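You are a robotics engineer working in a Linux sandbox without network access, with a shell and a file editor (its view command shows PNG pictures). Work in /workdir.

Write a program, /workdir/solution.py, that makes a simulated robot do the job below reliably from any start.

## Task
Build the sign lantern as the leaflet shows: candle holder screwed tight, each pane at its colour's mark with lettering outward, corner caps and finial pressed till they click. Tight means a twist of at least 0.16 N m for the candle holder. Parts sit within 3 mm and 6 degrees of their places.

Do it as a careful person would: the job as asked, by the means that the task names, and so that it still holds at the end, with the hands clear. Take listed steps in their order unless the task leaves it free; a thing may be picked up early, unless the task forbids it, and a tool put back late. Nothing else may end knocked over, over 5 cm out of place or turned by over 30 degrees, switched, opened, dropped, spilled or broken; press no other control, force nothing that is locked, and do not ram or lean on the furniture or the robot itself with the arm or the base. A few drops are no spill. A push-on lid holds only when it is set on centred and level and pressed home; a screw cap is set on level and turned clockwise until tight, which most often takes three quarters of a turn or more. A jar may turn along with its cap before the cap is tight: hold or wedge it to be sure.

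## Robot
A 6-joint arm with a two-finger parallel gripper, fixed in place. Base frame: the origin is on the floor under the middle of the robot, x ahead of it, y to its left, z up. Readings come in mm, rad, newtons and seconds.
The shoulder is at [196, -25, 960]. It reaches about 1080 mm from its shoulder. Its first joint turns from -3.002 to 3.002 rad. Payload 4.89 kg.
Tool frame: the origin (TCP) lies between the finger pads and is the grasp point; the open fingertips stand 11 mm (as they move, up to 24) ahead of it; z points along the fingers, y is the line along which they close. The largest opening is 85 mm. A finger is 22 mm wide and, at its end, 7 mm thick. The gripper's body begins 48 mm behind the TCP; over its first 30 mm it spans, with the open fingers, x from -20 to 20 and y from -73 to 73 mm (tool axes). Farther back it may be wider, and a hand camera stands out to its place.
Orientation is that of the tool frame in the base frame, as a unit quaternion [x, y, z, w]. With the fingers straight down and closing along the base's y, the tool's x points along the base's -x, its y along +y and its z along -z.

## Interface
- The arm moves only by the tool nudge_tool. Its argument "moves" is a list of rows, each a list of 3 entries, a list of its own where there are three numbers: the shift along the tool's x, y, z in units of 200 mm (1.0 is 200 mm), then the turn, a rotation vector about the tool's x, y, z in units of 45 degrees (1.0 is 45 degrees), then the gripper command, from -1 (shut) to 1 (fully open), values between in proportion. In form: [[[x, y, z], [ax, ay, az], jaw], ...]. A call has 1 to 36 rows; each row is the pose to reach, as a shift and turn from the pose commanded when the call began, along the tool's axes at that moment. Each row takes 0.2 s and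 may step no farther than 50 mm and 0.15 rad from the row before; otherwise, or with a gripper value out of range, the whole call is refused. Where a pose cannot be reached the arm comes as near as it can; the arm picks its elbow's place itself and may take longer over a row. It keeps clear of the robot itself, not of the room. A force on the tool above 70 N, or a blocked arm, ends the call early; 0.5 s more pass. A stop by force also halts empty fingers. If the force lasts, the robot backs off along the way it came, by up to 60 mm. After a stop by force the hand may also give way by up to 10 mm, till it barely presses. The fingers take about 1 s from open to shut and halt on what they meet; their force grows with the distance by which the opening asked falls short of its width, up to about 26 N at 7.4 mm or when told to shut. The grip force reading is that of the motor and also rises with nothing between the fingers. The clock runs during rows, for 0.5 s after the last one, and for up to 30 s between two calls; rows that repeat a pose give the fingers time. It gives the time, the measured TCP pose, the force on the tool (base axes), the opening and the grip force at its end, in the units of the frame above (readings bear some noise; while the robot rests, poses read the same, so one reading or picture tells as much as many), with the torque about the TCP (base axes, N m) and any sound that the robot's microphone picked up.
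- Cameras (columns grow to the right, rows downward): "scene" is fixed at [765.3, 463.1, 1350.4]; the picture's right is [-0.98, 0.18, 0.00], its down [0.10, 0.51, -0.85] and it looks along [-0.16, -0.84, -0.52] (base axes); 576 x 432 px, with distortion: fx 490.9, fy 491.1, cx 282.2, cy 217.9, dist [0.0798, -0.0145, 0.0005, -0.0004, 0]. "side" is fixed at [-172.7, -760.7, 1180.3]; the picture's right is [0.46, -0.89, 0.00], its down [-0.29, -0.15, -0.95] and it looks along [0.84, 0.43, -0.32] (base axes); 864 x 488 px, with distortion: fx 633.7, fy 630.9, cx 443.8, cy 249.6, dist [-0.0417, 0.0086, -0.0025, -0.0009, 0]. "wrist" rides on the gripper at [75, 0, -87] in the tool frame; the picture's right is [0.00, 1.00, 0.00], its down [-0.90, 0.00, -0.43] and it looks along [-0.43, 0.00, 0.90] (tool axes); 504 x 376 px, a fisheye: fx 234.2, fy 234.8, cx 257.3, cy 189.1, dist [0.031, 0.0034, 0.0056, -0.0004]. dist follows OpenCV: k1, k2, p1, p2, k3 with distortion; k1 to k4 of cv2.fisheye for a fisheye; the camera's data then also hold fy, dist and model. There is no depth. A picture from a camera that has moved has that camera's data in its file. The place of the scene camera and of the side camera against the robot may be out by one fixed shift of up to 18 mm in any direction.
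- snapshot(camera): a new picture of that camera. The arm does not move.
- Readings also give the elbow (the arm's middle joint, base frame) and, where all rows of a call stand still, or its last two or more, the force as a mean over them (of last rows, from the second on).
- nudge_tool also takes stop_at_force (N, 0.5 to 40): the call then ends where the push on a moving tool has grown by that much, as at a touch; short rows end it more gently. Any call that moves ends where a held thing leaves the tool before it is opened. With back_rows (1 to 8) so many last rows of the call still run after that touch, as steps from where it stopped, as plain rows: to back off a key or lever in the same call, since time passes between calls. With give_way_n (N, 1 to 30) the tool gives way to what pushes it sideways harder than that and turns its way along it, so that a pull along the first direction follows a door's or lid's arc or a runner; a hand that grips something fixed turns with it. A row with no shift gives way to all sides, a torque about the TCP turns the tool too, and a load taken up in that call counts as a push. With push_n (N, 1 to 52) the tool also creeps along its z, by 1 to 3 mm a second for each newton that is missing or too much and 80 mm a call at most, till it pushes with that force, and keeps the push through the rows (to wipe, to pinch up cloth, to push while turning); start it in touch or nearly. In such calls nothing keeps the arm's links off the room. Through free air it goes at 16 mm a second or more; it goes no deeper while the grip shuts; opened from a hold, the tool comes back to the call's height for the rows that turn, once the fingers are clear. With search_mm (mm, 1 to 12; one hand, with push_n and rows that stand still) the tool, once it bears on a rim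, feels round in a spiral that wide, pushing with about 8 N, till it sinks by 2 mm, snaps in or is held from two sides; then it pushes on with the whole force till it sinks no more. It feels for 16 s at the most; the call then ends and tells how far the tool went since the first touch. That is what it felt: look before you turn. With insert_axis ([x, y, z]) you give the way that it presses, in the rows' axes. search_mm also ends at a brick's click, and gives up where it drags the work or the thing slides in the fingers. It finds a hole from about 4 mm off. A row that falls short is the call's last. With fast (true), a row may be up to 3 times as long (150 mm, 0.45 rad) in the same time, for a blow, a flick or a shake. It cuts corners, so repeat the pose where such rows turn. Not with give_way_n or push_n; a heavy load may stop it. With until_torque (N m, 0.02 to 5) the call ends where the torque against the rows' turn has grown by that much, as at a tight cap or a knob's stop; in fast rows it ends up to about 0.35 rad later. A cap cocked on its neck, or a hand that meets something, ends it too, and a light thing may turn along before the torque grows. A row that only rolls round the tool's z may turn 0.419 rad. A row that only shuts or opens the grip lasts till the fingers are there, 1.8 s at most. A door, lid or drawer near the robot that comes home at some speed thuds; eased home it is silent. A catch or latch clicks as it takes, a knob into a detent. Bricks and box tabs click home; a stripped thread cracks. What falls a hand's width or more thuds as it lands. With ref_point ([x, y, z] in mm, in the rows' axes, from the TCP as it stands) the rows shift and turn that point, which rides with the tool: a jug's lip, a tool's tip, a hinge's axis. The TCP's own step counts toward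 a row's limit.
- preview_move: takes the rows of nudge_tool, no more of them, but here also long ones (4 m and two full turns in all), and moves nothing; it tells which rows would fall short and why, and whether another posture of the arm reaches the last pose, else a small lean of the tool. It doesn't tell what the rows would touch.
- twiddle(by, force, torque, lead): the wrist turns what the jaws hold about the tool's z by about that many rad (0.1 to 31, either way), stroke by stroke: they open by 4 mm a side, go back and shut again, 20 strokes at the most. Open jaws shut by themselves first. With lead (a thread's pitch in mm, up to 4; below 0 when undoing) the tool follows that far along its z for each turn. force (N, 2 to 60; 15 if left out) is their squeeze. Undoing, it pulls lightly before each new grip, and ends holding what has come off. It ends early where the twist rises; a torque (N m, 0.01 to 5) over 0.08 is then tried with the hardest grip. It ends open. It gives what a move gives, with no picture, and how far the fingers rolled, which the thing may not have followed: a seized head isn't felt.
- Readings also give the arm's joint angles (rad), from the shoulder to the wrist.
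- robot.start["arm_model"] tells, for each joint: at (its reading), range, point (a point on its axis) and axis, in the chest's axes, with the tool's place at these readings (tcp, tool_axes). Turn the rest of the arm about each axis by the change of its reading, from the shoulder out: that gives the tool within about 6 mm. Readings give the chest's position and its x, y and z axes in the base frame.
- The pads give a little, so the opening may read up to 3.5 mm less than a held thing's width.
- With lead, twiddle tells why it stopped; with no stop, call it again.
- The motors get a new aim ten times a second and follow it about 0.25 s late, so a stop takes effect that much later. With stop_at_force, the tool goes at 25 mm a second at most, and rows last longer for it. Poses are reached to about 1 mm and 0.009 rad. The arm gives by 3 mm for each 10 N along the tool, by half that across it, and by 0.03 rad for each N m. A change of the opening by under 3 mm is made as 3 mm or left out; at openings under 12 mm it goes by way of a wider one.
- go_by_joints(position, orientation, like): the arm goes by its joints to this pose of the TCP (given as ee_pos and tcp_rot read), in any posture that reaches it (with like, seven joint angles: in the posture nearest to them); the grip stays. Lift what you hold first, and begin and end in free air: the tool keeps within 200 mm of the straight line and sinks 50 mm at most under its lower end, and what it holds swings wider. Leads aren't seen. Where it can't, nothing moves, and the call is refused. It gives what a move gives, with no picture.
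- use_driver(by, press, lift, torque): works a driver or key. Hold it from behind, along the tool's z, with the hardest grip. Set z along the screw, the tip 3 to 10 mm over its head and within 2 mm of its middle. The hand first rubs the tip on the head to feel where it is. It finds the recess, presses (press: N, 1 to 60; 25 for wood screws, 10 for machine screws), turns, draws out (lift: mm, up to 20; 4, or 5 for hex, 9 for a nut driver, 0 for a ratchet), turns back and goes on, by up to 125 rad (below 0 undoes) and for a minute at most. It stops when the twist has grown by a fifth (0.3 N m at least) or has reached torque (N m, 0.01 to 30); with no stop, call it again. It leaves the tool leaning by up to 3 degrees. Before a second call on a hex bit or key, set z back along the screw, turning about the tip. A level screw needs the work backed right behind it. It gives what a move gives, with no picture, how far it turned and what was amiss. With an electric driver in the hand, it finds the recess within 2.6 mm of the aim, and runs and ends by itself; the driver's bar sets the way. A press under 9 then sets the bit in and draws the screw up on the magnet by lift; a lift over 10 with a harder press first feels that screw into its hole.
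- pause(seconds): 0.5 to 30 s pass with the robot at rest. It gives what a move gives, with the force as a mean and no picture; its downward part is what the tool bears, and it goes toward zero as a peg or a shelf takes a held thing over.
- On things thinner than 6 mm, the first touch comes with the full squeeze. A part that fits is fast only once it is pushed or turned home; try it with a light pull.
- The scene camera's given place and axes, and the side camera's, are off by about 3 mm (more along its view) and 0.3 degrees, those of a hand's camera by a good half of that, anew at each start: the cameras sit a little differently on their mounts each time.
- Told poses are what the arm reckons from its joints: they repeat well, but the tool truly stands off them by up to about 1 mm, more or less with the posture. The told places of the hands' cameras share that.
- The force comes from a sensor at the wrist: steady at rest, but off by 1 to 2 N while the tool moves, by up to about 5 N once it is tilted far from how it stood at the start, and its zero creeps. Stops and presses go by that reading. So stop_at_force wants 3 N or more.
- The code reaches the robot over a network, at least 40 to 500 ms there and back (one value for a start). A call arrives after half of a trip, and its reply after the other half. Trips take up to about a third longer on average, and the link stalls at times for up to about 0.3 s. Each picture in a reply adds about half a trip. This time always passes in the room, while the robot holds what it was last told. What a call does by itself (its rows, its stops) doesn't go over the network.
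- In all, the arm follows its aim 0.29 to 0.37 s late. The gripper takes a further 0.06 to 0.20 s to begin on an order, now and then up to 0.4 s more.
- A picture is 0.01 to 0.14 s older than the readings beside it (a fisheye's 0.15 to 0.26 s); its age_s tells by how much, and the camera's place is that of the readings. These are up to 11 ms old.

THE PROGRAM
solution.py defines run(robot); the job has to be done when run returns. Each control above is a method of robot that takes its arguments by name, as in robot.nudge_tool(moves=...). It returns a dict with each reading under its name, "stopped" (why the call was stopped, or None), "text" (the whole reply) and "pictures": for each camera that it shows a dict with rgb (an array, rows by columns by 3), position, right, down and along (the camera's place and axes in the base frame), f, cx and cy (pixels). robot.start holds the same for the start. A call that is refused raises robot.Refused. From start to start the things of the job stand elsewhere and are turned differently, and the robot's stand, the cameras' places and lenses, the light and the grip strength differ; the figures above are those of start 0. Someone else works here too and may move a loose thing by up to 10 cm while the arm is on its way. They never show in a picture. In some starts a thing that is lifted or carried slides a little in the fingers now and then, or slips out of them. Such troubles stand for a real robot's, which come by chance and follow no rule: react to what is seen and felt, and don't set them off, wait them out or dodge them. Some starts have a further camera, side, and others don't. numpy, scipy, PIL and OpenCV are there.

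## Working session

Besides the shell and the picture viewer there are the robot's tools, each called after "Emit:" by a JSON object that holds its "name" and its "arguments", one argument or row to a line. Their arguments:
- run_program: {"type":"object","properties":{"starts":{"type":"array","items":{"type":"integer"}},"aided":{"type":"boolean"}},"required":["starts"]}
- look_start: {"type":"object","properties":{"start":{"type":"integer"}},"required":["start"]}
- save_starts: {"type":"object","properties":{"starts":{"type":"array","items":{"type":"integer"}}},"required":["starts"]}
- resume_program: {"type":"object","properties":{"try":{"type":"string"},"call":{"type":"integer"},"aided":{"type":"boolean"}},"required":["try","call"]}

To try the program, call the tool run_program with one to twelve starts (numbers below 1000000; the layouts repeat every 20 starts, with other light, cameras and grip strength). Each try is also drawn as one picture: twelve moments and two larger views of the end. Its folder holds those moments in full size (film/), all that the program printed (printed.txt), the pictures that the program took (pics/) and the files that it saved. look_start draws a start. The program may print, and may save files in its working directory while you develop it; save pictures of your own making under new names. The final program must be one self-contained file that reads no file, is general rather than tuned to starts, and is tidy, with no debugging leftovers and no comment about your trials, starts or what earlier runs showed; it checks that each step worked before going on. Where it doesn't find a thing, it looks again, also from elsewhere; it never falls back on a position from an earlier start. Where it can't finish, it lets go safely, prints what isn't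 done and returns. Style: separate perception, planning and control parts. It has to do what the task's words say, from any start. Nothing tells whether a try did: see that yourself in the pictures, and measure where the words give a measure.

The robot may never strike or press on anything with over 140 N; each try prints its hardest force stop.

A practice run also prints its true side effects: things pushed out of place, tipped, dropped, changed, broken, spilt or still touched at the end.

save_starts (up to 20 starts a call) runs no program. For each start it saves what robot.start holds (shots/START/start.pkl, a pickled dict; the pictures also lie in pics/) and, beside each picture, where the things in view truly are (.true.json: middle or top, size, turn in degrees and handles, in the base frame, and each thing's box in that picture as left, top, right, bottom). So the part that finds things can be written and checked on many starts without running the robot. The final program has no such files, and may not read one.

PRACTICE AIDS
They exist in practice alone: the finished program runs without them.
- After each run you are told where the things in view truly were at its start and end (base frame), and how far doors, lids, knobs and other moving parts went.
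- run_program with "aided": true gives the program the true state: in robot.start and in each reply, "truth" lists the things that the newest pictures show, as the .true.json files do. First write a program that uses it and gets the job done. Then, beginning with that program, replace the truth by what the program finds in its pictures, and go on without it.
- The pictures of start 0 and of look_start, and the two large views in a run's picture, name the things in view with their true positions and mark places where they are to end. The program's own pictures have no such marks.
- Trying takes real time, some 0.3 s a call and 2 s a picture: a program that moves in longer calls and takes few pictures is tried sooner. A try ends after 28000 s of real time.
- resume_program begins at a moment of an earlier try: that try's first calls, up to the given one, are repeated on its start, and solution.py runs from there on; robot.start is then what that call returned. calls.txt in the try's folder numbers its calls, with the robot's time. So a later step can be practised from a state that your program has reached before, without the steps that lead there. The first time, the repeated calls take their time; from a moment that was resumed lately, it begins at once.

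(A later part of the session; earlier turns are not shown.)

```bash
cd /workdir && ls -la . dev dev/src && wc -l dev/src/* && cat dev/src/10_geometry.py dev/src/20_parts.py
```

```text
.:
total 100
drwxr-xr-x  8 agent agent  4096 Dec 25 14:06 .
drwxr-xr-x 22 root  root   4096 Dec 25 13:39 ..
drwxr-xr-x  3 agent agent  4096 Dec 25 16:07 dev
drwxr-xr-x  2 agent agent  4096 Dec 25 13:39 pics
drwxr-xr-x 26 agent agent  4096 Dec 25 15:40 runs
drwxr-xr-x 22 agent agent  4096 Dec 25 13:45 shots
-rw-r--r--  1 agent agent 64138 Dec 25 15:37 solution.py
drwxr-xr-x  3 agent agent  4096 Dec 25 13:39 start0
drwxr-xr-x  2 agent agent  4096 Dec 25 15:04 tmp

dev:
total 152
drwxr-xr-x 3 agent agent 4096 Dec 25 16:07 .
drwxr-xr-x 8 agent agent 4096 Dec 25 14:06 ..
-rw-r--r-- 1 agent agent 1584 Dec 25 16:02 an.py
-rw-r--r-- 1 agent agent  744 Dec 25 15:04 build.py
-rw-r--r-- 1 agent agent  929 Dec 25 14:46 c1.py
-rw-r--r-- 1 agent agent 2744 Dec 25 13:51 cam.py
-rw-r--r-- 1 agent agent  482 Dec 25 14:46 crop.py
-rw-r--r-- 1 agent agent 1255 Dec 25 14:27 d1.py
-rw-r--r-- 1 agent agent  865 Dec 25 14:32 d2.py
-rw-r--r-- 1 agent agent 1483 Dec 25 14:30 d3.py
-rw-r--r-- 1 agent agent 1445 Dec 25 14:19 dv.py
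-rw-r--r-- 1 agent agent  390 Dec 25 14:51 ed.py
-rw-r--r-- 1 agent agent 1252 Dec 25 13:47 exp1.py
-rw-r--r-- 1 agent agent 2360 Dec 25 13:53 exp2.py
-rw-r--r-- 1 agent agent 1273 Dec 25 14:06 exp3.py
-rw-r--r-- 1 agent agent 1017 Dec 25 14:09 exp4.py
-rw-r--r-- 1 agent agent 2435 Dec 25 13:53 explib.py
-rw-r--r-- 1 agent agent  933 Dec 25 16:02 h1.py
-rw-r--r-- 1 agent agent  558 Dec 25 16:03 h2.py
-rw-r--r-- 1 agent agent 1017 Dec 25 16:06 h3.py
-rw-r--r-- 1 agent agent  491 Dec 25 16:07 h4.py
-rw-r--r-- 1 agent agent 5315 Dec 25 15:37 hook.py
-rwxr-xr-x 1 agent agent  423 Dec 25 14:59 lg.sh
-rw-r--r-- 1 agent agent  981 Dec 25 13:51 m1.py
-rw-r--r-- 1 agent agent  542 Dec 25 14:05 m2.py
-rw-r--r-- 1 agent agent 3126 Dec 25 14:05 m3.py
-rw-r--r-- 1 agent agent 1148 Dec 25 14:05 m4.py
-rw-r--r-- 1 agent agent 1221 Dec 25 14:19 m5.py
-rw-r--r-- 1 agent agent 2534 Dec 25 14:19 m6.py
-rw-r--r-- 1 agent agent  911 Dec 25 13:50 mont.py
-rw-r--r-- 1 agent agent  945 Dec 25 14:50 p1.py
-rw-r--r-- 1 agent agent  334 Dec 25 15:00 p2.py
-rw-r--r-- 1 agent agent 1456 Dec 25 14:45 rv.py
drwxr-xr-x 2 agent agent 4096 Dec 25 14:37 src
-rw-r--r-- 1 agent agent 1609 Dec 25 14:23 survey.py
-rw-r--r-- 1 agent agent  815 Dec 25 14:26 sv.py
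-rw-r--r-- 1 agent agent 1083 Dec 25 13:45 tab.py

dev/src:
total 76
drwxr-xr-x 2 agent agent  4096 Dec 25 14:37 .
drwxr-xr-x 3 agent agent  4096 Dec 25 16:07 ..
-rw-r--r-- 1 agent agent  7039 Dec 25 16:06 10_geometry.py
-rw-r--r-- 1 agent agent  5424 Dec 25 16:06 20_parts.py
-rw-r--r-- 1 agent agent 20103 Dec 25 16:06 30_perception.py
-rw-r--r-- 1 agent agent  5894 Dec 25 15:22 35_planning.py
-rw-r--r-- 1 agent agent  6394 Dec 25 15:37 40_control.py
-rw-r--r-- 1 agent agent 15569 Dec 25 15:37 50_job.py
  186 dev/src/10_geometry.py
   99 dev/src/20_parts.py
  418 dev/src/30_perception.py
  147 dev/src/35_planning.py
  140 dev/src/40_control.py
  331 dev/src/50_job.py
 1321 total
import copy
import functools
import itertools

import cv2
import numpy as np
from scipy.spatial import ConvexHull
from scipy.spatial.transform import Rotation

# ======================================================================================
# Geometry (lengths in mm, angles in degrees unless a name says otherwise)
# ======================================================================================

X, Y, Z = np.eye(3)


def turn(axis, degrees):
    return Rotation.from_rotvec(np.radians(degrees) * np.asarray(axis, float)).as_matrix()


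def rotation_vector(matrix):
    return np.degrees(Rotation.from_matrix(matrix).as_rotvec())


def unit(v):
    return v / (np.linalg.norm(v, axis=-1, keepdims=True) + 1e-12)


def wrap(angle, period=360.0):
    return (angle + period / 2) % period - period / 2


def heading(v):
    return float(np.degrees(np.arctan2(v[1], v[0])))


class Pose:
    """A rigid placement: position p and rotation matrix R."""

    def __init__(self, p=(0, 0, 0), R=None):
        self.p = np.array(p, float)
        R = np.eye(3) if R is None else np.array(R, float)
        self.R = 1.5 * R - 0.5 * R @ R.T @ R        # keeps rounding errors from piling up

    @staticmethod
    def upright(p, yaw=0.0):
        return Pose(p, turn(Z, yaw))

    def __matmul__(self, other):
        if isinstance(other, Pose):
            return Pose(self.R @ other.p + self.p, self.R @ other.R)
        return np.asarray(other, float) @ self.R.T + self.p

    def inverse(self):
        return Pose(-self.R.T @ self.p, self.R.T)

    def shifted(self, shift):
        return Pose(self.p + shift, self.R)

    def raised(self, height):
        return self.shifted(Z * height)

    def at_height(self, z):
        return Pose([self.p[0], self.p[1], z], self.R)

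    def stepped(self, step):
        """This pose after a shift and a turn (six numbers) along its own axes."""
        return self @ Pose(step[:3], turn(step[3:], 1.0))

    def towards(self, other, share):
        swing = rotation_vector(self.R.T @ other.R)
        return Pose(self.p + share * (other.p - self.p), self.R @ turn(swing, share))

    @property
    def yaw(self):
        return heading(self.R[:, 0])

    @property
    def tilt(self):
        return float(np.degrees(np.arccos(np.clip(self.R[2, 2], -1, 1))))


class Convex:
    """A convex piece of a part: it hides what lies behind it and shows its outline."""

    def __init__(self, vertices, creases=True, shown=True):
        hull = ConvexHull(vertices)
        self.centre = hull.points[hull.vertices].mean(0)
        self.radius = np.linalg.norm(hull.points - self.centre, axis=1).max()
        self.planes = np.unique(hull.equations.round(6), axis=0)
        self.creases, self.shown = creases, shown
        normals, ends, faces = hull.equations[:, :3], [], []
        for i, (corners, others) in enumerate(zip(hull.simplices, hull.neighbors)):
            for k, j in enumerate(others):
                if i < j and normals[i] @ normals[j] < 0.99999:
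                    ends.append(hull.points[np.delete(corners, k)])
                    faces.append(normals[[i, j]])
        self.ends, self.faces = np.array(ends), np.array(faces)

    def distances(self, points):
        """How far points lie outside this piece, at the least."""
        return (points @ self.planes[:, :3].T + self.planes[:, 3]).max(1)

    def skin(self, spacing):
        """Points all over the piece."""
        corners = self.ends.reshape(-1, 3)
        axes = [np.linspace(low, high, int((high - low) / spacing) + 2)
                for low, high in zip(corners.min(0), corners.max(0))]
        grid = np.stack(np.meshgrid(*axes), -1).reshape(-1, 3)
        return np.vstack([np.unique(corners, axis=0), grid[np.abs(self.distances(grid) + 0.4 * spacing) < 0.5 * spacing]])

    def edges_seen_from(self, eye):
        facing = np.einsum("nkc,nc->nk", self.faces, unit(eye - self.ends.mean(1)))
        outline = (facing[:, 0] > 0) != (facing[:, 1] > 0)
        sharp = (self.faces[:, 0] * self.faces[:, 1]).sum(1) < 0.8
        crease = sharp & (facing.min(1) > 0.15) & self.creases
        return self.ends[(outline | crease) & self.shown]

    def hides(self, eye, points, margin=-0.15):
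        """Which points lie in or behind this piece, grown by margin, as seen from eye."""
        start = self.planes[:, :3] @ eye + self.planes[:, 3] - margin
        slope = (points - eye) @ self.planes[:, :3].T
        slope[np.abs(slope) < 1e-9] = 1e-9
        reach = -start / slope
        enter = np.where(slope < 0, reach, 0.0).max(1)
        leave = np.where(slope > 0, reach, 1.0).min(1)
        return enter < leave


def box(x, y, z, **style):
    return Convex(list(itertools.product(x, y, z)), **style)


def circle(radius, z, centre=(0, 0), corners=40):
    a = np.linspace(0, 2 * np.pi, corners, endpoint=False)
    return np.stack([centre[0] + radius * np.cos(a), centre[1] + radius * np.sin(a), np.full(corners, z)], 1)


def rectangle(half_x, half_y, z, centre=(0, 0)):
    return np.array([[centre[0] + sx * half_x, centre[1] + sy * half_y, z]
                     for sx, sy in ((1, 1), (-1, 1), (-1, -1), (1, -1))], float)


def turned(profile, centre=(0, 0), **style):
    """A convex piece of revolution from (radius, height) pairs."""
    corners = 40 if max(r for r, _ in profile) > 6 else 20
    return Convex(np.vstack([circle(r, z, centre, corners) for r, z in profile]), **style)


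def fourfold(points):
    return [points @ turn(Z, 90 * k).T for k in range(4)]


class Shape:
    """A part's look: convex pieces, and closed lines that are drawn on top faces."""

    def __init__(self, pieces, lines=(), spacing=2.0):
        self.pieces, self.spacing = pieces, spacing
        self.lines = [np.stack([loop, np.roll(loop, -1, 0)], 1) for loop in lines]

    def skin(self):
        return np.vstack([piece.skin(8.0) for piece in self.pieces])

    def edges(self, eye):
        """Points on the edges that show from eye (in the part's frame), and their directions."""
        ends = np.concatenate([piece.edges_seen_from(eye) for piece in self.pieces] + self.lines)
        span = ends[:, 1] - ends[:, 0]
        length = np.linalg.norm(span, axis=1)
        counts = np.maximum(1, np.round(length / self.spacing)).astype(int)
        which = np.repeat(np.arange(len(ends)), counts)
        share = (np.concatenate([np.arange(n) for n in counts]) + 0.5) / counts[which]
        points = ends[which, 0] + span[which] * share[:, None]
        shows = ~self.hides(eye, points)
        return points[shows], unit(span[which])[shows]

    def hides(self, eye, points, margin=-0.15):
        hidden = np.zeros(len(points), bool)
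        rays = unit(points - eye)
        for piece in self.pieces:
            near = np.linalg.norm(np.cross(rays, piece.centre - eye), axis=1) < piece.radius + abs(margin)
            near &= ~hidden
            if near.any():
                hidden[near] = piece.hides(eye, points[near], margin)
        return hidden


# ======================================================================================
# The kit and the hand. A part's origin is the middle of the face on which it rests.
# ======================================================================================

BASE_HEIGHT, TRAY_FLOOR = 28.0, 4.0
CORNER, MARK = 55.0, 66.6
POST_LENGTH, TENON, PIN = 110.0, 15.0, 20.0
PANE_HEIGHT, FRAME_THICKNESS = 108.0, 10.0


def dome(radius, centre, start=0):
    return [(radius * np.cos(a), centre + radius * np.sin(a)) for a in np.radians(np.arange(start, 90, 17))]


BASE = Shape([box((-75, 75), (-75, 75), (-20, 0), shown=False)],
             fourfold(rectangle(5.43, 5.43, 0.0, (CORNER, CORNER)))
             + fourfold(rectangle(6.73, 32.24, 0.5, (MARK, 0))), spacing=3.0)
HOLDER = Shape([turned([(15, 0), (15, 11.5)], shown=False), turned([(22.5, 11.3), (22.5, 22.9)])],
               [circle(20.3, 22.9), circle(8.9, 26), circle(11, 26)], spacing=3.0)
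CANDLE = Shape([turned([(7.9, 0), (7.9, 49), (7.2, 50)], creases=False)], [circle(7.2, 50)])
CHIMNEY = Shape([turned([(19, 0), (19, 72)])], [circle(16.6, 72)], spacing=3.0)
POST_QUARTER = np.vstack([rectangle(3.5, 3.5, 0, (5.5, 5.5)), rectangle(3.5, 3.5, 105, (5.5, 5.5)),
                          rectangle(2.5, 2.5, POST_LENGTH, (6.5, 6.5))])
POST = Shape([Convex(quarter) for quarter in fourfold(POST_QUARTER)]
             + [box((-4, 4), (-4, 4), (0, POST_LENGTH), shown=False), box((-5, 5), (-5, 5), (-TENON, 0), shown=False),
                turned([(3.75, 110), (3.75, 128), (2.2, 130)], creases=False)], spacing=4.0)
POST_PIN = Shape([turned([(3.75, 120), (3.75, 128), (2.2, 130)], creases=False)], spacing=1.0)
PANE = Shape([box((-50, 50), (-1.5, 1.5), (0, PANE_HEIGHT))], spacing=3.0)
FRAME = Shape([box((-70, 70), (-70, 70), (0, 10), creases=False)],
              [rectangle(38, 38, 10)] + fourfold(circle(4.75, 10, (CORNER, CORNER), 16)), spacing=4.0)
CAP = Shape([turned([(8.3, 0), (8.3, 10.5)] + dome(8, 11, 17), creases=False)])
ROOF = Shape([Convex(np.vstack([rectangle(43, 43, 8.5), rectangle(43, 43, 11), rectangle(12, 12, 39)]),
                     creases=False),
              turned([(10.1, 39), (10.1, 53)]), turned([(3.7, 53), (3.7, 61.5), (2.3, 63)], creases=False)],
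             spacing=3.0)
FINIAL = Shape([turned([(9.9, 0), (9.9, 10)], creases=False), turned(dome(12.5, 17.7, -34), creases=False)])

# Hue (middle, half width), least saturation, and range of brightness.
COLOURS = {
    "brass": (52, 20, 0.35, (35, 256)), "red": (357, 13, 0.42, (45, 256)), "jade": (155, 12, 0.30, (40, 256)),
    "wood": (17, 13, 0.20, (18, 200)), "teal": (180, 13, 0.22, (35, 256)), "green": (145, 18, 0.38, (45, 256)),
    "yellow": (55, 11, 0.55, (70, 256)), "orange": (24, 9, 0.66, (110, 256)), "blue": (215, 14, 0.45, (50, 256)),
}
PANE_COLOURS = ("yellow", "blue", "orange", "green")


class Kind:
    """A kind of loose part, and what tells it from afar.

    Each sign is a colour, a ring that has it and a ring that has not; a ring is (height, inner, outer radius).
    """

    def __init__(self, name, shape, signs, rest=0.0, symmetry=None):
        self.name, self.shape, self.signs = name, shape, signs
        self.rest = rest              # height of its origin over the tray's floor
        self.symmetry = symmetry      # turn after which it looks the same; None for round parts
        self.colour = signs[0][0]
        self.least = 0.15


KINDS = {kind.name: kind for kind in [
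    Kind("candle holder", HOLDER, [("brass", (20, 0, 20), (20, 28, 34))]),
    Kind("candle", CANDLE, [("red", (h, 0, 6), (h, 13, 19)) for h in (10, 28, 46)]),
    Kind("chimney", CHIMNEY, [("glass", (72, 16.5, 19), (72, 21.5, 25)), ("glass", (72, 16.5, 19), (72, 10, 14))]),
    Kind("post", POST, [("wood", (h, 0, 7), (h, 17, 23)) for h in (20, 50, 80, 104)], rest=16.0, symmetry=90),
    Kind("top frame", FRAME, [("wood", (10, 55, 67), (10, 0, 30)), ("wood", (10, 55, 67), (10, 102, 110))],
         rest=8.0, symmetry=90),
    Kind("corner cap", CAP, [("brass", (11, 0, 6), (11, 14, 20))]),
    Kind("roof", ROOF, [("red", (14, 26, 38), (14, 64, 72))], symmetry=90),
    Kind("finial", FINIAL, [("jade", (18, 0, 10), (18, 18, 24))]),
    *[Kind(f"{colour} pane", PANE, [(colour, (h, 0, 3), (120, 0, 3)) for h in (85, 102)], symmetry=180)
      for colour in PANE_COLOURS],
]}

CAMERA_IN_TOOL = Pose([75, 0, -87], np.array([[0, 1, 0], [-0.90226, 0, -0.43119], [-0.43119, 0, 0.90226]]).T)


def fingertip_lead(opening):
    """How far the fingertips stand ahead of the TCP."""
    return float(np.interp(opening, [0, 15, 30, 45, 60, 85], [23.7, 24.3, 23.7, 21.6, 18.7, 11.0]))


@functools.lru_cache(maxsize=None)
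def hand_shape(opening):
    """The fingers and the gripper's body, in the tool frame."""
    tip, gap = fingertip_lead(opening), opening / 2
    pieces = [box((-21, 21), (-45, 45), (-80, -54))]
    for s in (-1, 1):
        pad = [(x, s * y, z) for x in (-11, 11) for y, z in
               ((gap, tip), (gap + 7.5, tip), (gap + 14, tip - 22), (gap + 14, tip - 40), (gap, tip - 40))]
        link = [(x, s * y, z) for x in (-19, 19) for y, z in
                ((gap + 1, tip - 38), (gap + 16, tip - 35), (gap + 32, tip - 46), (62 + 0.3 * gap, -72), (8, -75))]
        pieces += [Convex(pad), Convex(link)]
    return Shape(pieces)



WRIST = Shape([box((35, 100), (-25, 25), (-125, -70)), turned([(42, -78), (48, -120), (48, -220)])])
```

```bash
cd /workdir && cat dev/src/30_perception.py
```

```text
# ======================================================================================
# Perception
# ======================================================================================


class Lens:
    """Maps between camera coordinates and pixels."""

    def __init__(self, picture):
        self.focal = np.array([picture["f"], picture.get("fy", picture["f"])])
        self.centre = np.array([picture["cx"], picture["cy"]])
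        self.dist = np.array(picture.get("dist", np.zeros(5)), float)
        self.fisheye = picture.get("model") == "fisheye"

    def _bend(self, angle):
        if self.fisheye:
            return angle * np.polyval([*self.dist[3::-1], 1.0], angle ** 2)
        slope = np.tan(np.minimum(angle, 0.9))
        return slope * np.polyval([self.dist[1], self.dist[0], 1.0], slope ** 2)

    def pixels(self, points):
        off = np.hypot(points[..., 0], points[..., 1]) + 1e-9
        scale = self._bend(np.arctan2(off, points[..., 2])) / off
        return points[..., :2] * scale[..., None] * self.focal + self.centre

    def rays(self, pixels):
        flat = (np.asarray(pixels, float) - self.centre) / self.focal
        angles = np.linspace(0, 1.5 if self.fisheye else 0.89, 600)
        angle = np.interp(np.linalg.norm(flat, axis=-1), self._bend(angles), angles)[..., None]
        return np.concatenate([unit(flat) * np.sin(angle), np.cos(angle)], -1)


def told_camera_pose(picture):
    u, _, v = np.linalg.svd(np.array([picture["right"], picture["down"], picture["along"]], float).T)
    return Pose(picture["position"], u @ v)


def sample(image, pixels):
    flat = pixels.reshape(-1, 2).astype(np.float32)
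    width = 4096
    padded = np.pad(flat, ((0, -len(flat) % width), (0, 0))).reshape(-1, width, 2)
    values = cv2.remap(image, padded, None, cv2.INTER_LINEAR, borderMode=cv2.BORDER_REPLICATE)
    return values.reshape(-1, *image.shape[2:])[:len(flat)].reshape(pixels.shape[:-1] + image.shape[2:])


def colour_map(image, name):
    """For each pixel, how well it has the named colour, from 0 to 1."""
    if name == "glass":
        pale = np.log(image.min(2) + 20)
        return np.clip(3 * (pale - cv2.medianBlur(pale, 5)) + 2 * (pale - cv2.blur(pale, (11, 11))), 0, 1)
    middle, width, least, (dark, bright) = COLOURS[name]
    hue, saturation, value = cv2.split(cv2.cvtColor(image, cv2.COLOR_RGB2HSV))
    margins = [(width - np.abs(wrap(hue - middle))) / 5, (saturation - least) / 0.12,
               (value - dark) / 20, (bright + 10 - value) / 20]
    return np.clip(0.5 + np.min(margins, 0), 0, 1).astype(np.float32)


class View:
    """A picture of the hand camera, with the tool's pose and the camera's place on the tool."""

    def __init__(self, picture, tool, mount, opening):
        self.image = picture["rgb"].astype(np.float32)
        self.lens = Lens(picture)
        self.tool, self.mount = tool, mount
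        self.hand = hand_shape(round(opening))
        self._colours = {}

    @property
    def camera(self):
        return self.tool @ self.mount

    def riding(self):
        """The same picture, with places counted in the tool frame."""
        view = copy.copy(self)
        view.tool = Pose()
        return view

    def project(self, points):
        return self.lens.pixels(self.camera.inverse() @ points)

    def rays(self, pixels):
        return self.lens.rays(pixels) @ self.camera.R.T

    def colour(self, name):
        if name not in self._colours:
            self._colours[name] = colour_map(self.image, name)
        return self._colours[name]

    def open_area(self):
        """1 for pixels that show the room, 0 for the hand and the picture's dark corners."""
        height, width = self.image.shape[:2]
        pixels = np.stack(np.meshgrid(np.arange(2, width, 4), np.arange(2, height, 4)), -1).astype(float)
        far = self.camera.p + 400 * self.rays(pixels.reshape(-1, 2))
        return cv2.resize(self.shows(far).reshape(pixels.shape[:2]).astype(np.float32), (width, height))

    def in_picture(self, pixels, border=5):
        height, width = self.image.shape[:2]
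        inside = ((pixels > border) & (pixels < np.array([width, height]) - 1 - border)).all(-1)
        return inside & (np.linalg.norm(pixels - self.lens.centre, axis=-1) < 1.12 * self.lens.focal[0])

    def shows(self, points, others=()):
        """Which points are in the picture, hidden by neither the hand nor the other (shape, pose) pairs."""
        shows = self.in_picture(self.project(points))
        for shape, pose in [(self.hand, self.tool), *others]:
            back = pose.inverse()
            shows &= ~shape.hides(back @ self.camera.p, back @ points, margin=1.0 if shape is self.hand else 0.3)
        return shows


class EdgeTrace:
    """The edges of a shape in one view, and where the picture has edges near them."""

    STEP, LEAST = 0.25, 9.0

    def __init__(self, view, shape, pose, others=()):
        points, tangents = shape.edges(pose.inverse() @ view.camera.p)
        shows = view.shows(pose @ points, others)
        self.view, self.points, self.tangents = view, points[shows], tangents[shows]
        self.pixels = view.project(pose @ self.points)
        self.along = unit(view.project(pose @ (self.points + 0.1 * self.tangents)) - self.pixels)
        self.across = self.along[:, ::-1] * [-1, 1]

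    def contrast(self, reach):
        """Offsets across the edges, and the step in colour at each of them for each point."""
        offsets = np.arange(-reach - 1, reach + 1.01, self.STEP)
        line = self.pixels[:, None] + self.across[:, None] * offsets[:, None]
        colours = sum(sample(self.view.image, line + self.along[:, None] * s) for s in (-0.8, 0, 0.8)) / 3
        step = np.linalg.norm(colours[:, 8:] - colours[:, :-8], axis=2)
        light = np.linalg.norm(colours[:, 8:] + colours[:, :-8], axis=2) / 2
        return offsets[4:-4], step * np.sqrt(200 / (light + 60))

    def match(self, reach):
        """Finds for each point the nearest clear edge within reach pixels."""
        offsets, step = self.contrast(reach + 1)
        peak = np.zeros(step.shape, bool)
        peak[:, 1:-1] = (step[:, 1:-1] >= step[:, :-2]) & (step[:, 1:-1] > step[:, 2:])
        peak &= (step > self.LEAST) & (np.abs(offsets) <= reach)
        merit = peak * np.sqrt(step) * np.exp(-0.5 * (offsets / (0.6 * reach)) ** 2)
        best = merit.argmax(1)
        height = step[np.arange(len(step)), best]
        weights = np.clip(step - 0.7 * height[:, None], 0, None) * (np.abs(offsets - offsets[best, None]) <= 1.0)
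        shift = (weights * offsets).sum(1) / (weights.sum(1) + 1e-9)
        self.targets = self.pixels + self.across * shift[:, None]
        self.weights = peak.any(1) * np.minimum(1.0, height / 35.0)

    def misses(self, pose):
        return ((self.view.project(pose @ self.points) - self.targets) * self.across).sum(1)


def robust_solve(misses, weights, spreads, start, softness):
    """Gauss-Newton steps on misses(x) in pixels; spreads tell how far x may lie from zero."""
    x, free = np.array(start, float), np.flatnonzero(spreads)
    stiffness = np.diag(1.0 / np.asarray(spreads, float)[free] ** 2)
    now = misses(x)
    slopes = np.stack([(misses(x + 0.02 * np.eye(len(x))[i]) - now) / 0.02 for i in free], 1)
    for _ in range(5):
        trust = weights / (1 + (now / softness) ** 2) / 0.6 ** 2
        normal = slopes.T @ (slopes * trust[:, None]) + stiffness
        x[free] -= np.linalg.solve(normal, slopes.T @ (trust * now) + stiffness @ x[free])
        now = misses(x)
    return x, now


class Fit:
    """A pose found from pictures; support is the share of the expected edges that were seen."""

    def __init__(self, pose, support, count):
        self.pose, self.support, self.count = pose, support, count


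ON_TABLE = (20, 20, 0, 0, 0, 20)
SLIDING = (0, 0, 10, 0, 0, 0)


def fit_shape(shape, guess, views, spreads, others=(), reaches=(3.0, 2.0, 1.5, 1.2), pivot=None):
    """Moves a shape until its edges lie on those of the pictures; spreads are along the pivot's axes."""
    pivot = pivot or guess
    offset, step = pivot.inverse() @ guess, np.zeros(6)
    for reach in reaches:
        traces = [EdgeTrace(view, shape, pivot.stepped(step) @ offset, others) for view in views]
        traces = [trace for trace in traces if len(trace.points)]
        if not traces:
            return Fit(guess, 0.0, 0)
        for trace in traces:
            trace.match(reach)
        weights = np.concatenate([trace.weights for trace in traces])

        def misses(x):
            pose = pivot.stepped(x) @ offset
            return np.concatenate([trace.misses(pose) for trace in traces])

        step, left = robust_solve(misses, weights, spreads, step, softness=0.3 * reach)
    support = np.mean(np.minimum(1, 2 * weights) * (np.abs(left) < 0.8))
    return Fit(pivot.stepped(step) @ offset, float(support), len(left))


def calibrate(base, views):
    """Finds the camera's place on the tool, and the base's pose, from views of the base."""
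    x = np.zeros(12)
    spreads = (3, 3, 3, 0.4, 0.4, 0.4, 20, 20, 20, 0, 0, 20)

    def apply(values):
        for view in views:
            view.mount = CAMERA_IN_TOOL.stepped(values[:6])
        return base.stepped(values[6:])

    for reach in (7.0, 4.0, 2.0, 1.5):
        pose = apply(x)
        traces = [EdgeTrace(view, BASE, pose) for view in views]
        for trace in traces:
            trace.match(reach)
        weights = np.concatenate([trace.weights for trace in traces])

        def misses(values):
            moved = apply(values)
            return np.concatenate([trace.misses(moved) for trace in traces])

        x, left = robust_solve(misses, weights, spreads, x, softness=0.3 * reach)
    pose = apply(x)
    return views[0].mount, Fit(pose, float(np.mean((weights > 0) & (np.abs(left) < 0.8))), len(left))


def edge_merits(shape, pose, pivot, trials, views, others=(), level_share=None):
    """For each trial step of the pivot, how much contrast lies on the shape's edges.

    level_share is the part of the merit that goes to the edges that lie level in the pictures.
    """
    reach, offset = 30, pivot.inverse() @ pose
    merits, level = [np.zeros((0, len(trials)))], [np.zeros(0)]
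    for view in views:
        trace = EdgeTrace(view, shape, pose, others)
        if len(trace.points):
            trace.targets = trace.pixels
            slopes = np.stack([trace.misses(pivot.stepped(0.1 * move) @ offset) / 0.1 for move in np.eye(6)], 1)
            _, step = trace.contrast(reach)
            columns = np.clip(np.round((slopes @ trials.T + reach) / trace.STEP).astype(int), 0, step.shape[1] - 1)
            merits.append(np.take_along_axis(np.sqrt(np.minimum(step, 70)), columns, 1))
            level.append(trace.along[:, 0] ** 4)
    level = np.concatenate(level)
    weights = np.ones(len(level))
    if level_share:
        weights = level_share * level / (level.sum() + 1e-6) + (1 - level_share) * weights / max(len(level), 1)
    return weights @ np.vstack(merits) / (weights.sum() + 1e-6)


def align(shape, guess, views, span, yaws=(0.0,), twists=(0.0,), leans=(0.0,), others=()):
    """Tries level shifts of up to span mm, turns and leans, for the pose with the most contrast on its edges."""
    shifts = np.linspace(-span, span, 2 * min(8, int(span / 0.5)) + 1)
    trials = np.array(list(itertools.product(shifts, shifts, [0], leans, [0], twists)))
    found = []
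    for yaw in yaws:
        pose = Pose.upright(guess.p, guess.yaw + yaw)
        merits = edge_merits(shape, pose, pose, trials, views, others)
        found.append((merits.max(), pose.stepped(trials[merits.argmax()])))
    return max(found, key=lambda item: item[0])[1]


def fit_held(shape, hold, views, farthest, swing):
    """Where a part sits in the fingers, in the tool frame; it may have slid down, and swung between the pads."""
    views = [view.riding() for view in views]
    pads = Pose([0, 0, 10], hold.R)

    def best(pose, asides, slides, swings):
        trials = np.array(list(itertools.product(asides, [0], slides, [0], swings, [0])))
        merits = edge_merits(shape, pose, pads, trials, views, level_share=0.6)
        merits -= 0.02 * np.abs(trials[:, 0]) + 0.02 * np.abs(trials[:, 4])
        return merits.max(), pads.stepped(trials[merits.argmax()]) @ pads.inverse() @ pose

    fine = np.linspace(-1, 1, 9)
    staying = best(hold, 0.5 * fine, 1.5 * fine, 0.5 * fine)
    swings = np.arange(-swing, swing + 0.1, 0.5)
    found = [best(hold.stepped([0, 0, -slide, 0, 0, 0]), swing / 4 * fine, 1.5 * fine, swings)
             for slide in np.arange(-6, farthest, 3.0)]
    moved = best(max(found, key=lambda item: item[0])[1], 0.5 * fine, fine, 0.8 * fine)
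    return staying, moved


class TopMap:
    """Level slices through the room around a place, coloured from several views."""

    def __init__(self, views, centre, half_size, cell=1.5):
        self.views, self.cell = views, cell
        steps = np.arange(-half_size, half_size + cell, cell)
        self.places = np.stack(np.meshgrid(centre[0] + steps, centre[1] + steps), -1)

    def slice(self, colour, z):
        points = np.concatenate([self.places, np.full(self.places.shape[:2] + (1,), z)], -1)
        total, weight = 0.0, 0.02
        for view in self.views:
            pixels = view.project(points)
            seen = sample(view.open_area, pixels) * (300 / np.linalg.norm(points - view.camera.p, axis=-1)) ** 2
            total, weight = total + seen * sample(view.colour(colour), pixels), weight + seen
        return (total / weight).astype(np.float32)

    def ring_mean(self, colour, z, ring):
        height, inner, outer = ring
        n = int(np.ceil(outer / self.cell))
        r = self.cell * np.hypot(*np.mgrid[-n:n + 1, -n:n + 1])
        kernel = ((r >= inner) & (r <= outer)).astype(np.float32)
        return cv2.filter2D(self.slice(colour, z + height), -1, kernel / kernel.sum())

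    def likeness(self, kind, z):
        scores = [self.ring_mean(colour, z, inside) - self.ring_mean(colour, z, outside)
                  for colour, inside, outside in kind.signs]
        return (np.mean(scores, 0) + np.min(scores, 0)) / 2

    def streaks(self, score):
        """The mean of a score along the best line of a pane's length through each place, and that line's heading."""
        n, means = int(48 / self.cell), []
        headings = np.arange(0, 180, 4)
        for yaw in headings:
            kernel = np.zeros((2 * n + 1, 2 * n + 1), np.float32)
            end = np.round(n * turn(Z, yaw)[:2, 0]).astype(int)
            cv2.line(kernel, tuple(map(int, n - end)), tuple(map(int, n + end)), 1.0)
            means.append(cv2.filter2D(score, -1, kernel / kernel.sum()))
        return np.max(means, 0), headings[np.argmax(means, 0)]

    def candidates(self, kind, z, count):
        """The likeliest places of upright parts of a kind, as (likeness, pose)."""
        score = self.likeness(kind, z)
        score, yaws = self.streaks(score) if kind.shape is PANE else (score, np.zeros(score.shape))
        found = []
        while len(found) < count and score.max() > kind.least:
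            at = np.unravel_index(score.argmax(), score.shape)
            found.append((float(score[at]), Pose.upright([*self.places[at], z], yaws[at])))
            score[np.linalg.norm(self.places - self.places[at], axis=-1) < 25] = -1
        return found


def refit(kind, guess, views, span=0.0, any_yaw=False, others=()):
    """The pose of a part that stands within span mm of the guess; a pane may lean a little in its clips."""
    if span:
        yaws = np.arange(0, 90, 5.0) if any_yaw and kind.symmetry == 90 else (0.0,)
        twists = (-2.0, -1.0, 0.0, 1.0, 2.0) if kind.symmetry else (0.0,)
        leans = np.linspace(-1.5, 1.5, 7) if kind.shape is PANE else (0.0,)
        guess = align(kind.shape, guess, views, span, yaws, twists, leans, others)
    spreads = (20, 20, 0, 2 * (kind.shape is PANE), 0, 20 * bool(kind.symmetry))
    return fit_shape(kind.shape, guess, views, spreads, others, reaches=(2.0, 1.5, 1.2))


def find_parts(kind, top, z, count):
    """Upright parts of a kind at the height z, as (merit, pose)."""
    found = []
    for likeness, guess in top.candidates(kind, z, count + 1):
        fit = refit(kind, guess, top.views, span=8.0, any_yaw=kind.shape is not POST)
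        found.append((likeness * fit.support, fit.pose))
    return found


def lettering_contrast(pane, view):
    """How much the brightness varies in the middle of the face of a pane that the view shows."""
    x, z = np.meshgrid(np.arange(-36, 36, 1.0), np.arange(56, 82, 1.0))
    face = np.log(sample(view.image, view.project(pane @ np.stack([x, 0 * x, z], -1))).mean(2) + 10)
    return float(np.std(cv2.blur(face, (3, 3)) - cv2.blur(face, (21, 1))))


def lettered_side(pane, views):
    """The way that a pane's lettering faces, from a view of each of its faces."""
    front = max(views, key=lambda view: lettering_contrast(pane, view))
    return pane.R[:, 1] * np.sign((pane.inverse() @ front.camera.p)[1])


def rails_run_along_x(frame, views):
    """Whether the pale rails that show in the top frame's window run along its x."""
    rails = np.array([[x, y, 0.0] for x in range(-16, 17, 4) for y in (-25, 25)])
    paleness = [np.mean([sample(view.image, view.project(frame @ points)).min(1).mean() for view in views])
                for points in fourfold(rails)[:2]]
    return paleness[0] > paleness[1]


def find_base(view):
    """Finds the base by its marks in a view from above; None if it does not show."""
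    def blobs(colour):
        mask = (view.colour(colour) * view.open_area > 0.5).astype(np.uint8)
        _, _, stats, centres = cv2.connectedComponentsWithStats(mask)
        areas = stats[1:, cv2.CC_STAT_AREA]
        rays = view.rays(centres[1:][(areas > 25) & (areas < 6000)])
        return [ray / -ray[2] for ray in rays if ray[2] < -0.5]

    guesses = []
    for trio in itertools.product(*(blobs(colour) for colour in ("blue", "green", "yellow"))):
        for k in range(3):
            a, b, c = trio[k:] + trio[:k]
            middle, span = (a + b) / 2, np.linalg.norm(a - b)
            depth = 2 * MARK / max(span, 1e-6)
            arm = (c - middle) * depth
            error = abs(np.linalg.norm(arm) - MARK) + abs(arm @ unit(a - b))
            if error < 12 and 100 < depth < 700:
                guesses.append((error, Pose.upright(view.camera.p + depth * middle, heading(a - b))))
    fits = [fit_shape(BASE, pose, [view], (20, 20, 20, 0, 0, 20), reaches=(4, 3, 2, 1.5))
            for _, pose in sorted(guesses, key=lambda guess: guess[0])[:6]]
    fits = [fit for fit in fits if fit.support > 0.6 and fit.count > 120]
    return max(fits, key=lambda fit: fit.support).pose if fits else None


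def read_marks(base, views):
    """For each pane colour, the side of the base (0 to 3, in quarter turns from its x) that bears its mark."""
    likeness = np.zeros((4, 4))
    for side, points in enumerate(fourfold(np.array([[MARK, y, 0.5] for y in range(-26, 27, 4)]))):
        for view in views:
            pixels = view.project(base @ points)[view.shows(base @ points)]
            if len(pixels):
                likeness[side] += [sample(view.colour(colour), pixels).sum() for colour in PANE_COLOURS]
    sides = max(itertools.permutations(range(4)), key=lambda order: likeness[list(order), range(4)].sum())
    return dict(zip(PANE_COLOURS, sides))


def find_trays(views, centre, table_z):
    """The middles of the large teal areas on the table."""
    top = TopMap(views, centre, 650, cell=5.0)
    mask = cv2.morphologyEx((top.slice("teal", table_z) > 0.5).astype(np.uint8), cv2.MORPH_CLOSE, np.ones((3, 3)))
    count, labels, stats, _ = cv2.connectedComponentsWithStats(mask)
    areas = [(stats[i, cv2.CC_STAT_AREA] * top.cell ** 2, i) for i in range(1, count)]
    return [np.array([*cv2.minAreaRect(top.places[labels == i].astype(np.float32))[0], table_z])
            for area, i in sorted(areas, reverse=True)[:3] if area > 15000]
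```

```bash
cd /workdir && cat dev/src/35_planning.py dev/src/40_control.py
```

```text
# ======================================================================================
# Planning
# ======================================================================================


def tool_rotation(facing, lean=0.0):
    """Fingers down, the camera's side towards the heading facing; lean swings the tips away from that side."""
    return turn(Z, facing) @ turn(X, 180) @ turn(Y, -lean)


def facing_of(tool):
    return heading(tool.R[:, 1]) + 90.0


def viewpoint(target, distance, facing, lean=0.0):
    """The tool's pose from which the hand camera sees a place from that far."""
    R = tool_rotation(facing, lean)
    return Pose(target - R @ (CAMERA_IN_TOOL.p + distance * (turn(Y, -8) @ Z)), R)


class Reach:
    """What the arm's length and its last joint allow."""

    ARM, WRIST_OFFSET, SIDE_OFFSET, HAND = 817.0, 100.0, 134.0, 242.0

    def __init__(self, axis):
        self.axis = np.array([axis[0], axis[1], 0.0])
        self.shoulder = np.array(axis, float)

    def spare(self, tool):
        """By how much the arm could stretch farther."""
        wrist = tool.p - self.HAND * tool.R[:, 2]
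        offset = unit(np.cross(tool.R[:, 2], np.cross(Z, wrist - self.axis)))
        return self.ARM - np.linalg.norm(wrist - self.WRIST_OFFSET * offset - self.shoulder)

    def drawn_in(self, tool, spare=12.0):
        """The pose, drawn towards the robot as far as it takes to reach it."""
        while self.spare(tool) < spare:
            tool = tool.shifted(-3 * unit((tool.p - self.axis) * [1, 1, 0]))
        return tool

    def bearing(self, p):
        """The heading from the arm's first joint to a place."""
        return heading(p - self.axis)

    def easy_facing(self, p):
        return self.bearing(p) + 180.0

    def wrist_roll(self, tool):
        """How far the tool is turned from the middle of the last joint's range."""
        wrist = (tool.p - self.HAND * tool.R[:, 2] - self.axis)[:2]
        plane = heading(wrist) - np.degrees(np.arcsin(self.SIDE_OFFSET / max(np.linalg.norm(wrist), 200.0)))
        across = tool.R.T @ turn(Z, plane)[:, 1]
        return float(np.degrees(np.arctan2(-across[0], across[1])))


class Grip:
    """How a kind of part is taken: the TCP in the part's frame, the width there, and the tool's lean."""

    def __init__(self, height, width, lean=0.0, aside=0.0, spare=18.0):
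        self.point, self.width, self.lean = np.array([0.0, aside, height]), width, lean
        self.opening = width + spare

    def tool(self, part_pose):
        return part_pose @ Pose(self.point, tool_rotation(0.0, self.lean))


GRIPS = {HOLDER: Grip(27, 44.6), CANDLE: Grip(43, 16), CHIMNEY: Grip(54, 38), POST: Grip(95, 18, lean=32),
         PANE: Grip(98, 3), FRAME: Grip(19, 32, aside=54), CAP: Grip(26.5, 16.8), ROOF: Grip(64.7, 20),
         FINIAL: Grip(27, 24.8)}


class Part:
    """A part of the kit, and where it was last seen."""

    def __init__(self, kind, pose):
        self.kind, self.shape, self.pose = kind, kind.shape, pose
        self.grip = GRIPS[kind.shape]
        self.period = kind.symmetry or 15       # the turn from one way of taking it to the next
        self.seat = None                        # its pose on the base, once it is fitted
        self.front = None                       # which way a pane's lettering faces

    @property
    def upright(self):
        """Its pose once the fingers have set it straight."""
        pads = Z * (self.grip.point[2] - 12)
        return Pose.upright(self.pose @ pads - pads, self.pose.yaw)

    @property
    def grasp(self):
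        return self.grip.tool(self.upright)

    def ways(self):
        """Its pose, counted in all the ways that it can be taken."""
        return variants(self.pose, 180 if self.shape is FRAME else self.period)


def clearance(points, obstacles, enough=25.0):
    """How far points keep from (shape, pose) pairs."""
    least = enough
    for shape, pose in obstacles:
        local = pose.inverse() @ points
        for piece in shape.pieces:
            near = local[np.linalg.norm(local - piece.centre, axis=1) < piece.radius + least]
            if len(near):
                least = min(least, piece.distances(near).min())
    return least


def hand_points(opening):
    return np.vstack([hand_shape(round(opening)).skin, WRIST.skin])


def variants(pose, period):
    return [pose @ Pose(R=turn(Z, yaw)) for yaw in range(0, 360, period)]


def awkwardness(tool, opening, obstacles, reach):
    """Grows as the hand comes close to things, and as the wrist has to turn."""
    roll = abs(wrap(facing_of(tool) - reach.easy_facing(tool.p)))
    room = clearance(tool @ hand_points(opening), obstacles, enough=15.0)
    barred = abs(reach.wrist_roll(tool)) > 166 or reach.spare(tool.raised(30)) < 0
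    return (roll / 45) ** 2 + (15 - room) + 100 * barred


def travel_height(start, end, points, obstacles, reach):
    """The least height of the TCP at which the points, riding with the tool, clear all things on the way."""
    count = int(np.linalg.norm(end.p - start.p) / 30 + np.linalg.norm(rotation_vector(start.R.T @ end.R)) / 15) + 2
    z = max(start.p[2], end.p[2])
    for pose in between(start, end, np.linspace(0, 1, count + 1)[1:-1], reach):
        while clearance(pose.at_height(z) @ points, obstacles) < 12:
            z += 8
    return z


def swing_between(start, end, reach):
    """The turn about the vertical from one pose to another that keeps the last joint within its range."""
    return wrap(reach.bearing(end.p) - reach.bearing(start.p)) + reach.wrist_roll(end) - reach.wrist_roll(start)


def between(start, end, shares, reach):
    swing = swing_between(start, end, reach)
    unswung = Pose(end.p, turn(Z, -swing) @ end.R)
    poses = [start.towards(unswung, share) for share in shares]
    return [Pose(pose.p, turn(Z, swing * share) @ pose.R) for share, pose in zip(shares, poses)]


# ======================================================================================
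# Control
# ======================================================================================


class Trouble(Exception):
    """A step did not work out as it should."""


class Slipped(Trouble):
    """The held part has left the fingers."""


class Arm:
    """Moves the arm and the fingers, and keeps their latest readings."""

    ROW_SHIFT, ROW_TURN, CALL_ROWS = 42.0, 7.8, 36

    def __init__(self, robot):
        self.robot = robot
        self.jaw = 1.0
        self.mount = CAMERA_IN_TOOL
        self.reach = Reach(np.array(robot.start["arm_model"]["point"][0]) + robot.start["chest position"])
        self.camera_offsets = []
        self.sounds = []
        self._read(robot.start)
        self.aim = self.tool

    def _read(self, reply):
        self.tool = Pose(reply["ee_pos"], Rotation.from_quat(reply["tcp_rot"]).as_matrix())
        self.force, self.torque = np.array(reply["contact_force"]), np.array(reply["ft_torque"])
        self.opening, self.stopped, self.text = reply["grip_width"], reply["stopped"], reply["text"]
        self.sounds += [line for line in self.text.splitlines() if line.startswith("heard")]

    def send(self, poses, **options):
        """One call through the given poses. Returns whether it ran to its end."""
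        start = self.aim
        steps = [start.inverse() @ pose for pose in poses]
        rows = [[(step.p / 200).tolist(), (rotation_vector(step.R) / 45).tolist(), self.jaw] for step in steps]
        self._read(self.robot.nudge_tool(moves=rows, **options))
        if "out of reach" in self.text:
            self.aim, self.stopped = self.tool, "out of reach"
        elif "the measured one" in self.text:
            self.aim = self.tool
        elif self.stopped or "push_n" in options:
            turned_too = not np.allclose(start.R, poses[-1].R, atol=1e-6)
            self.aim = Pose(self.tool.p, self.tool.R if turned_too else start.R)
        else:
            self.aim = poses[-1]
        if self.stopped and "left the tool" in self.stopped:
            raise Slipped("it slipped out of the fingers")
        return not self.stopped

    def _leg(self, start, end, speed):
        """Rows along a straight line, easing in and out."""
        swing = swing_between(start, end, self.reach)
        angle = abs(swing) + np.linalg.norm(rotation_vector(start.R.T @ turn(Z, -swing) @ end.R))
        size = max(np.linalg.norm(end.p - start.p) / self.ROW_SHIFT, angle / self.ROW_TURN) / speed
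        count = int(np.ceil(size)) + 3
        ramp = np.minimum(1.0, np.minimum(np.arange(1, count + 1), np.arange(count, 0, -1)) / 4)
        return between(start, end, np.cumsum(ramp) / ramp.sum(), self.reach)

    def move(self, *stops, speed=1.0):
        """Goes through free air by way of the given poses."""
        poses, last = [], self.aim
        for stop in stops:
            if np.linalg.norm(stop.p - last.p) > 0.05 or not np.allclose(stop.R, last.R, atol=1e-3):
                poses += self._leg(last, stop, speed)
                last = stop
        poses.append(last)
        while poses:
            count = 1
            while (count < min(len(poses), self.CALL_ROWS)
                   and np.linalg.norm(rotation_vector(self.aim.R.T @ poses[count].R)) < 165):
                count += 1
            if not self.send(poses[:count]):
                raise Trouble(f"the arm was stopped: {self.stopped}")
            poses = poses[count:]
        if np.linalg.norm(self.tool.p - self.aim.p) > 1.5:
            self.aim = Pose(self.tool.p, self.aim.R)

    def settle(self, target, point=np.zeros(3)):
        """Corrects the pose in small steps until a point that rides with the tool is where target puts it."""
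        for _ in range(4):
            twist = rotation_vector(target.R @ self.tool.R.T)
            twist = twist * (np.abs(twist) > 0.4)
            error = target @ point - Pose(self.tool.p, turn(twist, 1.0) @ self.tool.R) @ point
            error = error * (np.abs(error) > [0.58, 0.58, 1.5])
            if not twist.any() and not error.any():
                return
            self.move(Pose(self.aim.p + error, turn(twist, 1.0) @ self.aim.R))

    def feel(self, shift, force=4.0, row=1.0):
        """Goes slowly by a shift until something pushes back. Returns whether it did."""
        count = int(np.ceil(np.linalg.norm(shift) / row))
        poses = [self.aim.shifted(shift * (k + 1) / count) for k in range(count)]
        for k in range(0, count, self.CALL_ROWS):
            if not self.send(poses[k:k + self.CALL_ROWS], stop_at_force=force):
                return True
        return False

    def press(self, force, rows=6, **options):
        """Pushes straight down with a force."""
        self.send([self.aim] * rows, push_n=force, insert_axis=(self.aim.R.T @ -Z).tolist(), **options)

    def roll(self, degrees, torque):
        """Turns about the fingers' line, clockwise from behind, until the twist grows by torque. Returns whether it did."""
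        count = int(np.ceil(degrees / 9))
        return not self.send([self.aim.stepped([0, 0, 0, 0, 0, degrees * (k + 1) / count]) for k in range(count)],
                             until_torque=torque)

    def twist(self):
        """The torque against a clockwise turn, as a mean at rest."""
        readings = []
        for _ in range(3):
            self.send([self.aim])
            readings.append(self.torque[2])
        return float(np.mean(readings))

    def heard_click(self):
        return any(word in sound for sound in self.sounds for word in ("snap", "click"))

    def set_opening(self, opening):
        """Takes effect with the next move."""
        self.jaw = float(np.clip(2 * opening / 85 - 1, -1, 1))

    def work_fingers(self, opening):
        self.set_opening(opening)
        self.send([self.aim] * 3)

    def look(self):
        """A picture of the hand camera; it also gives the finest reading of the tool's pose."""
        picture = self.robot.snapshot(camera="wrist")["pictures"]["wrist"]
        tool = told_camera_pose(picture) @ CAMERA_IN_TOOL.inverse()
        if len(self.camera_offsets) < 12:
            self.camera_offsets.append(tool.p - self.tool.p)
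        self.tool = tool.shifted(-np.mean(self.camera_offsets, 0))
        return View(picture, self.tool, self.mount, self.opening)
```

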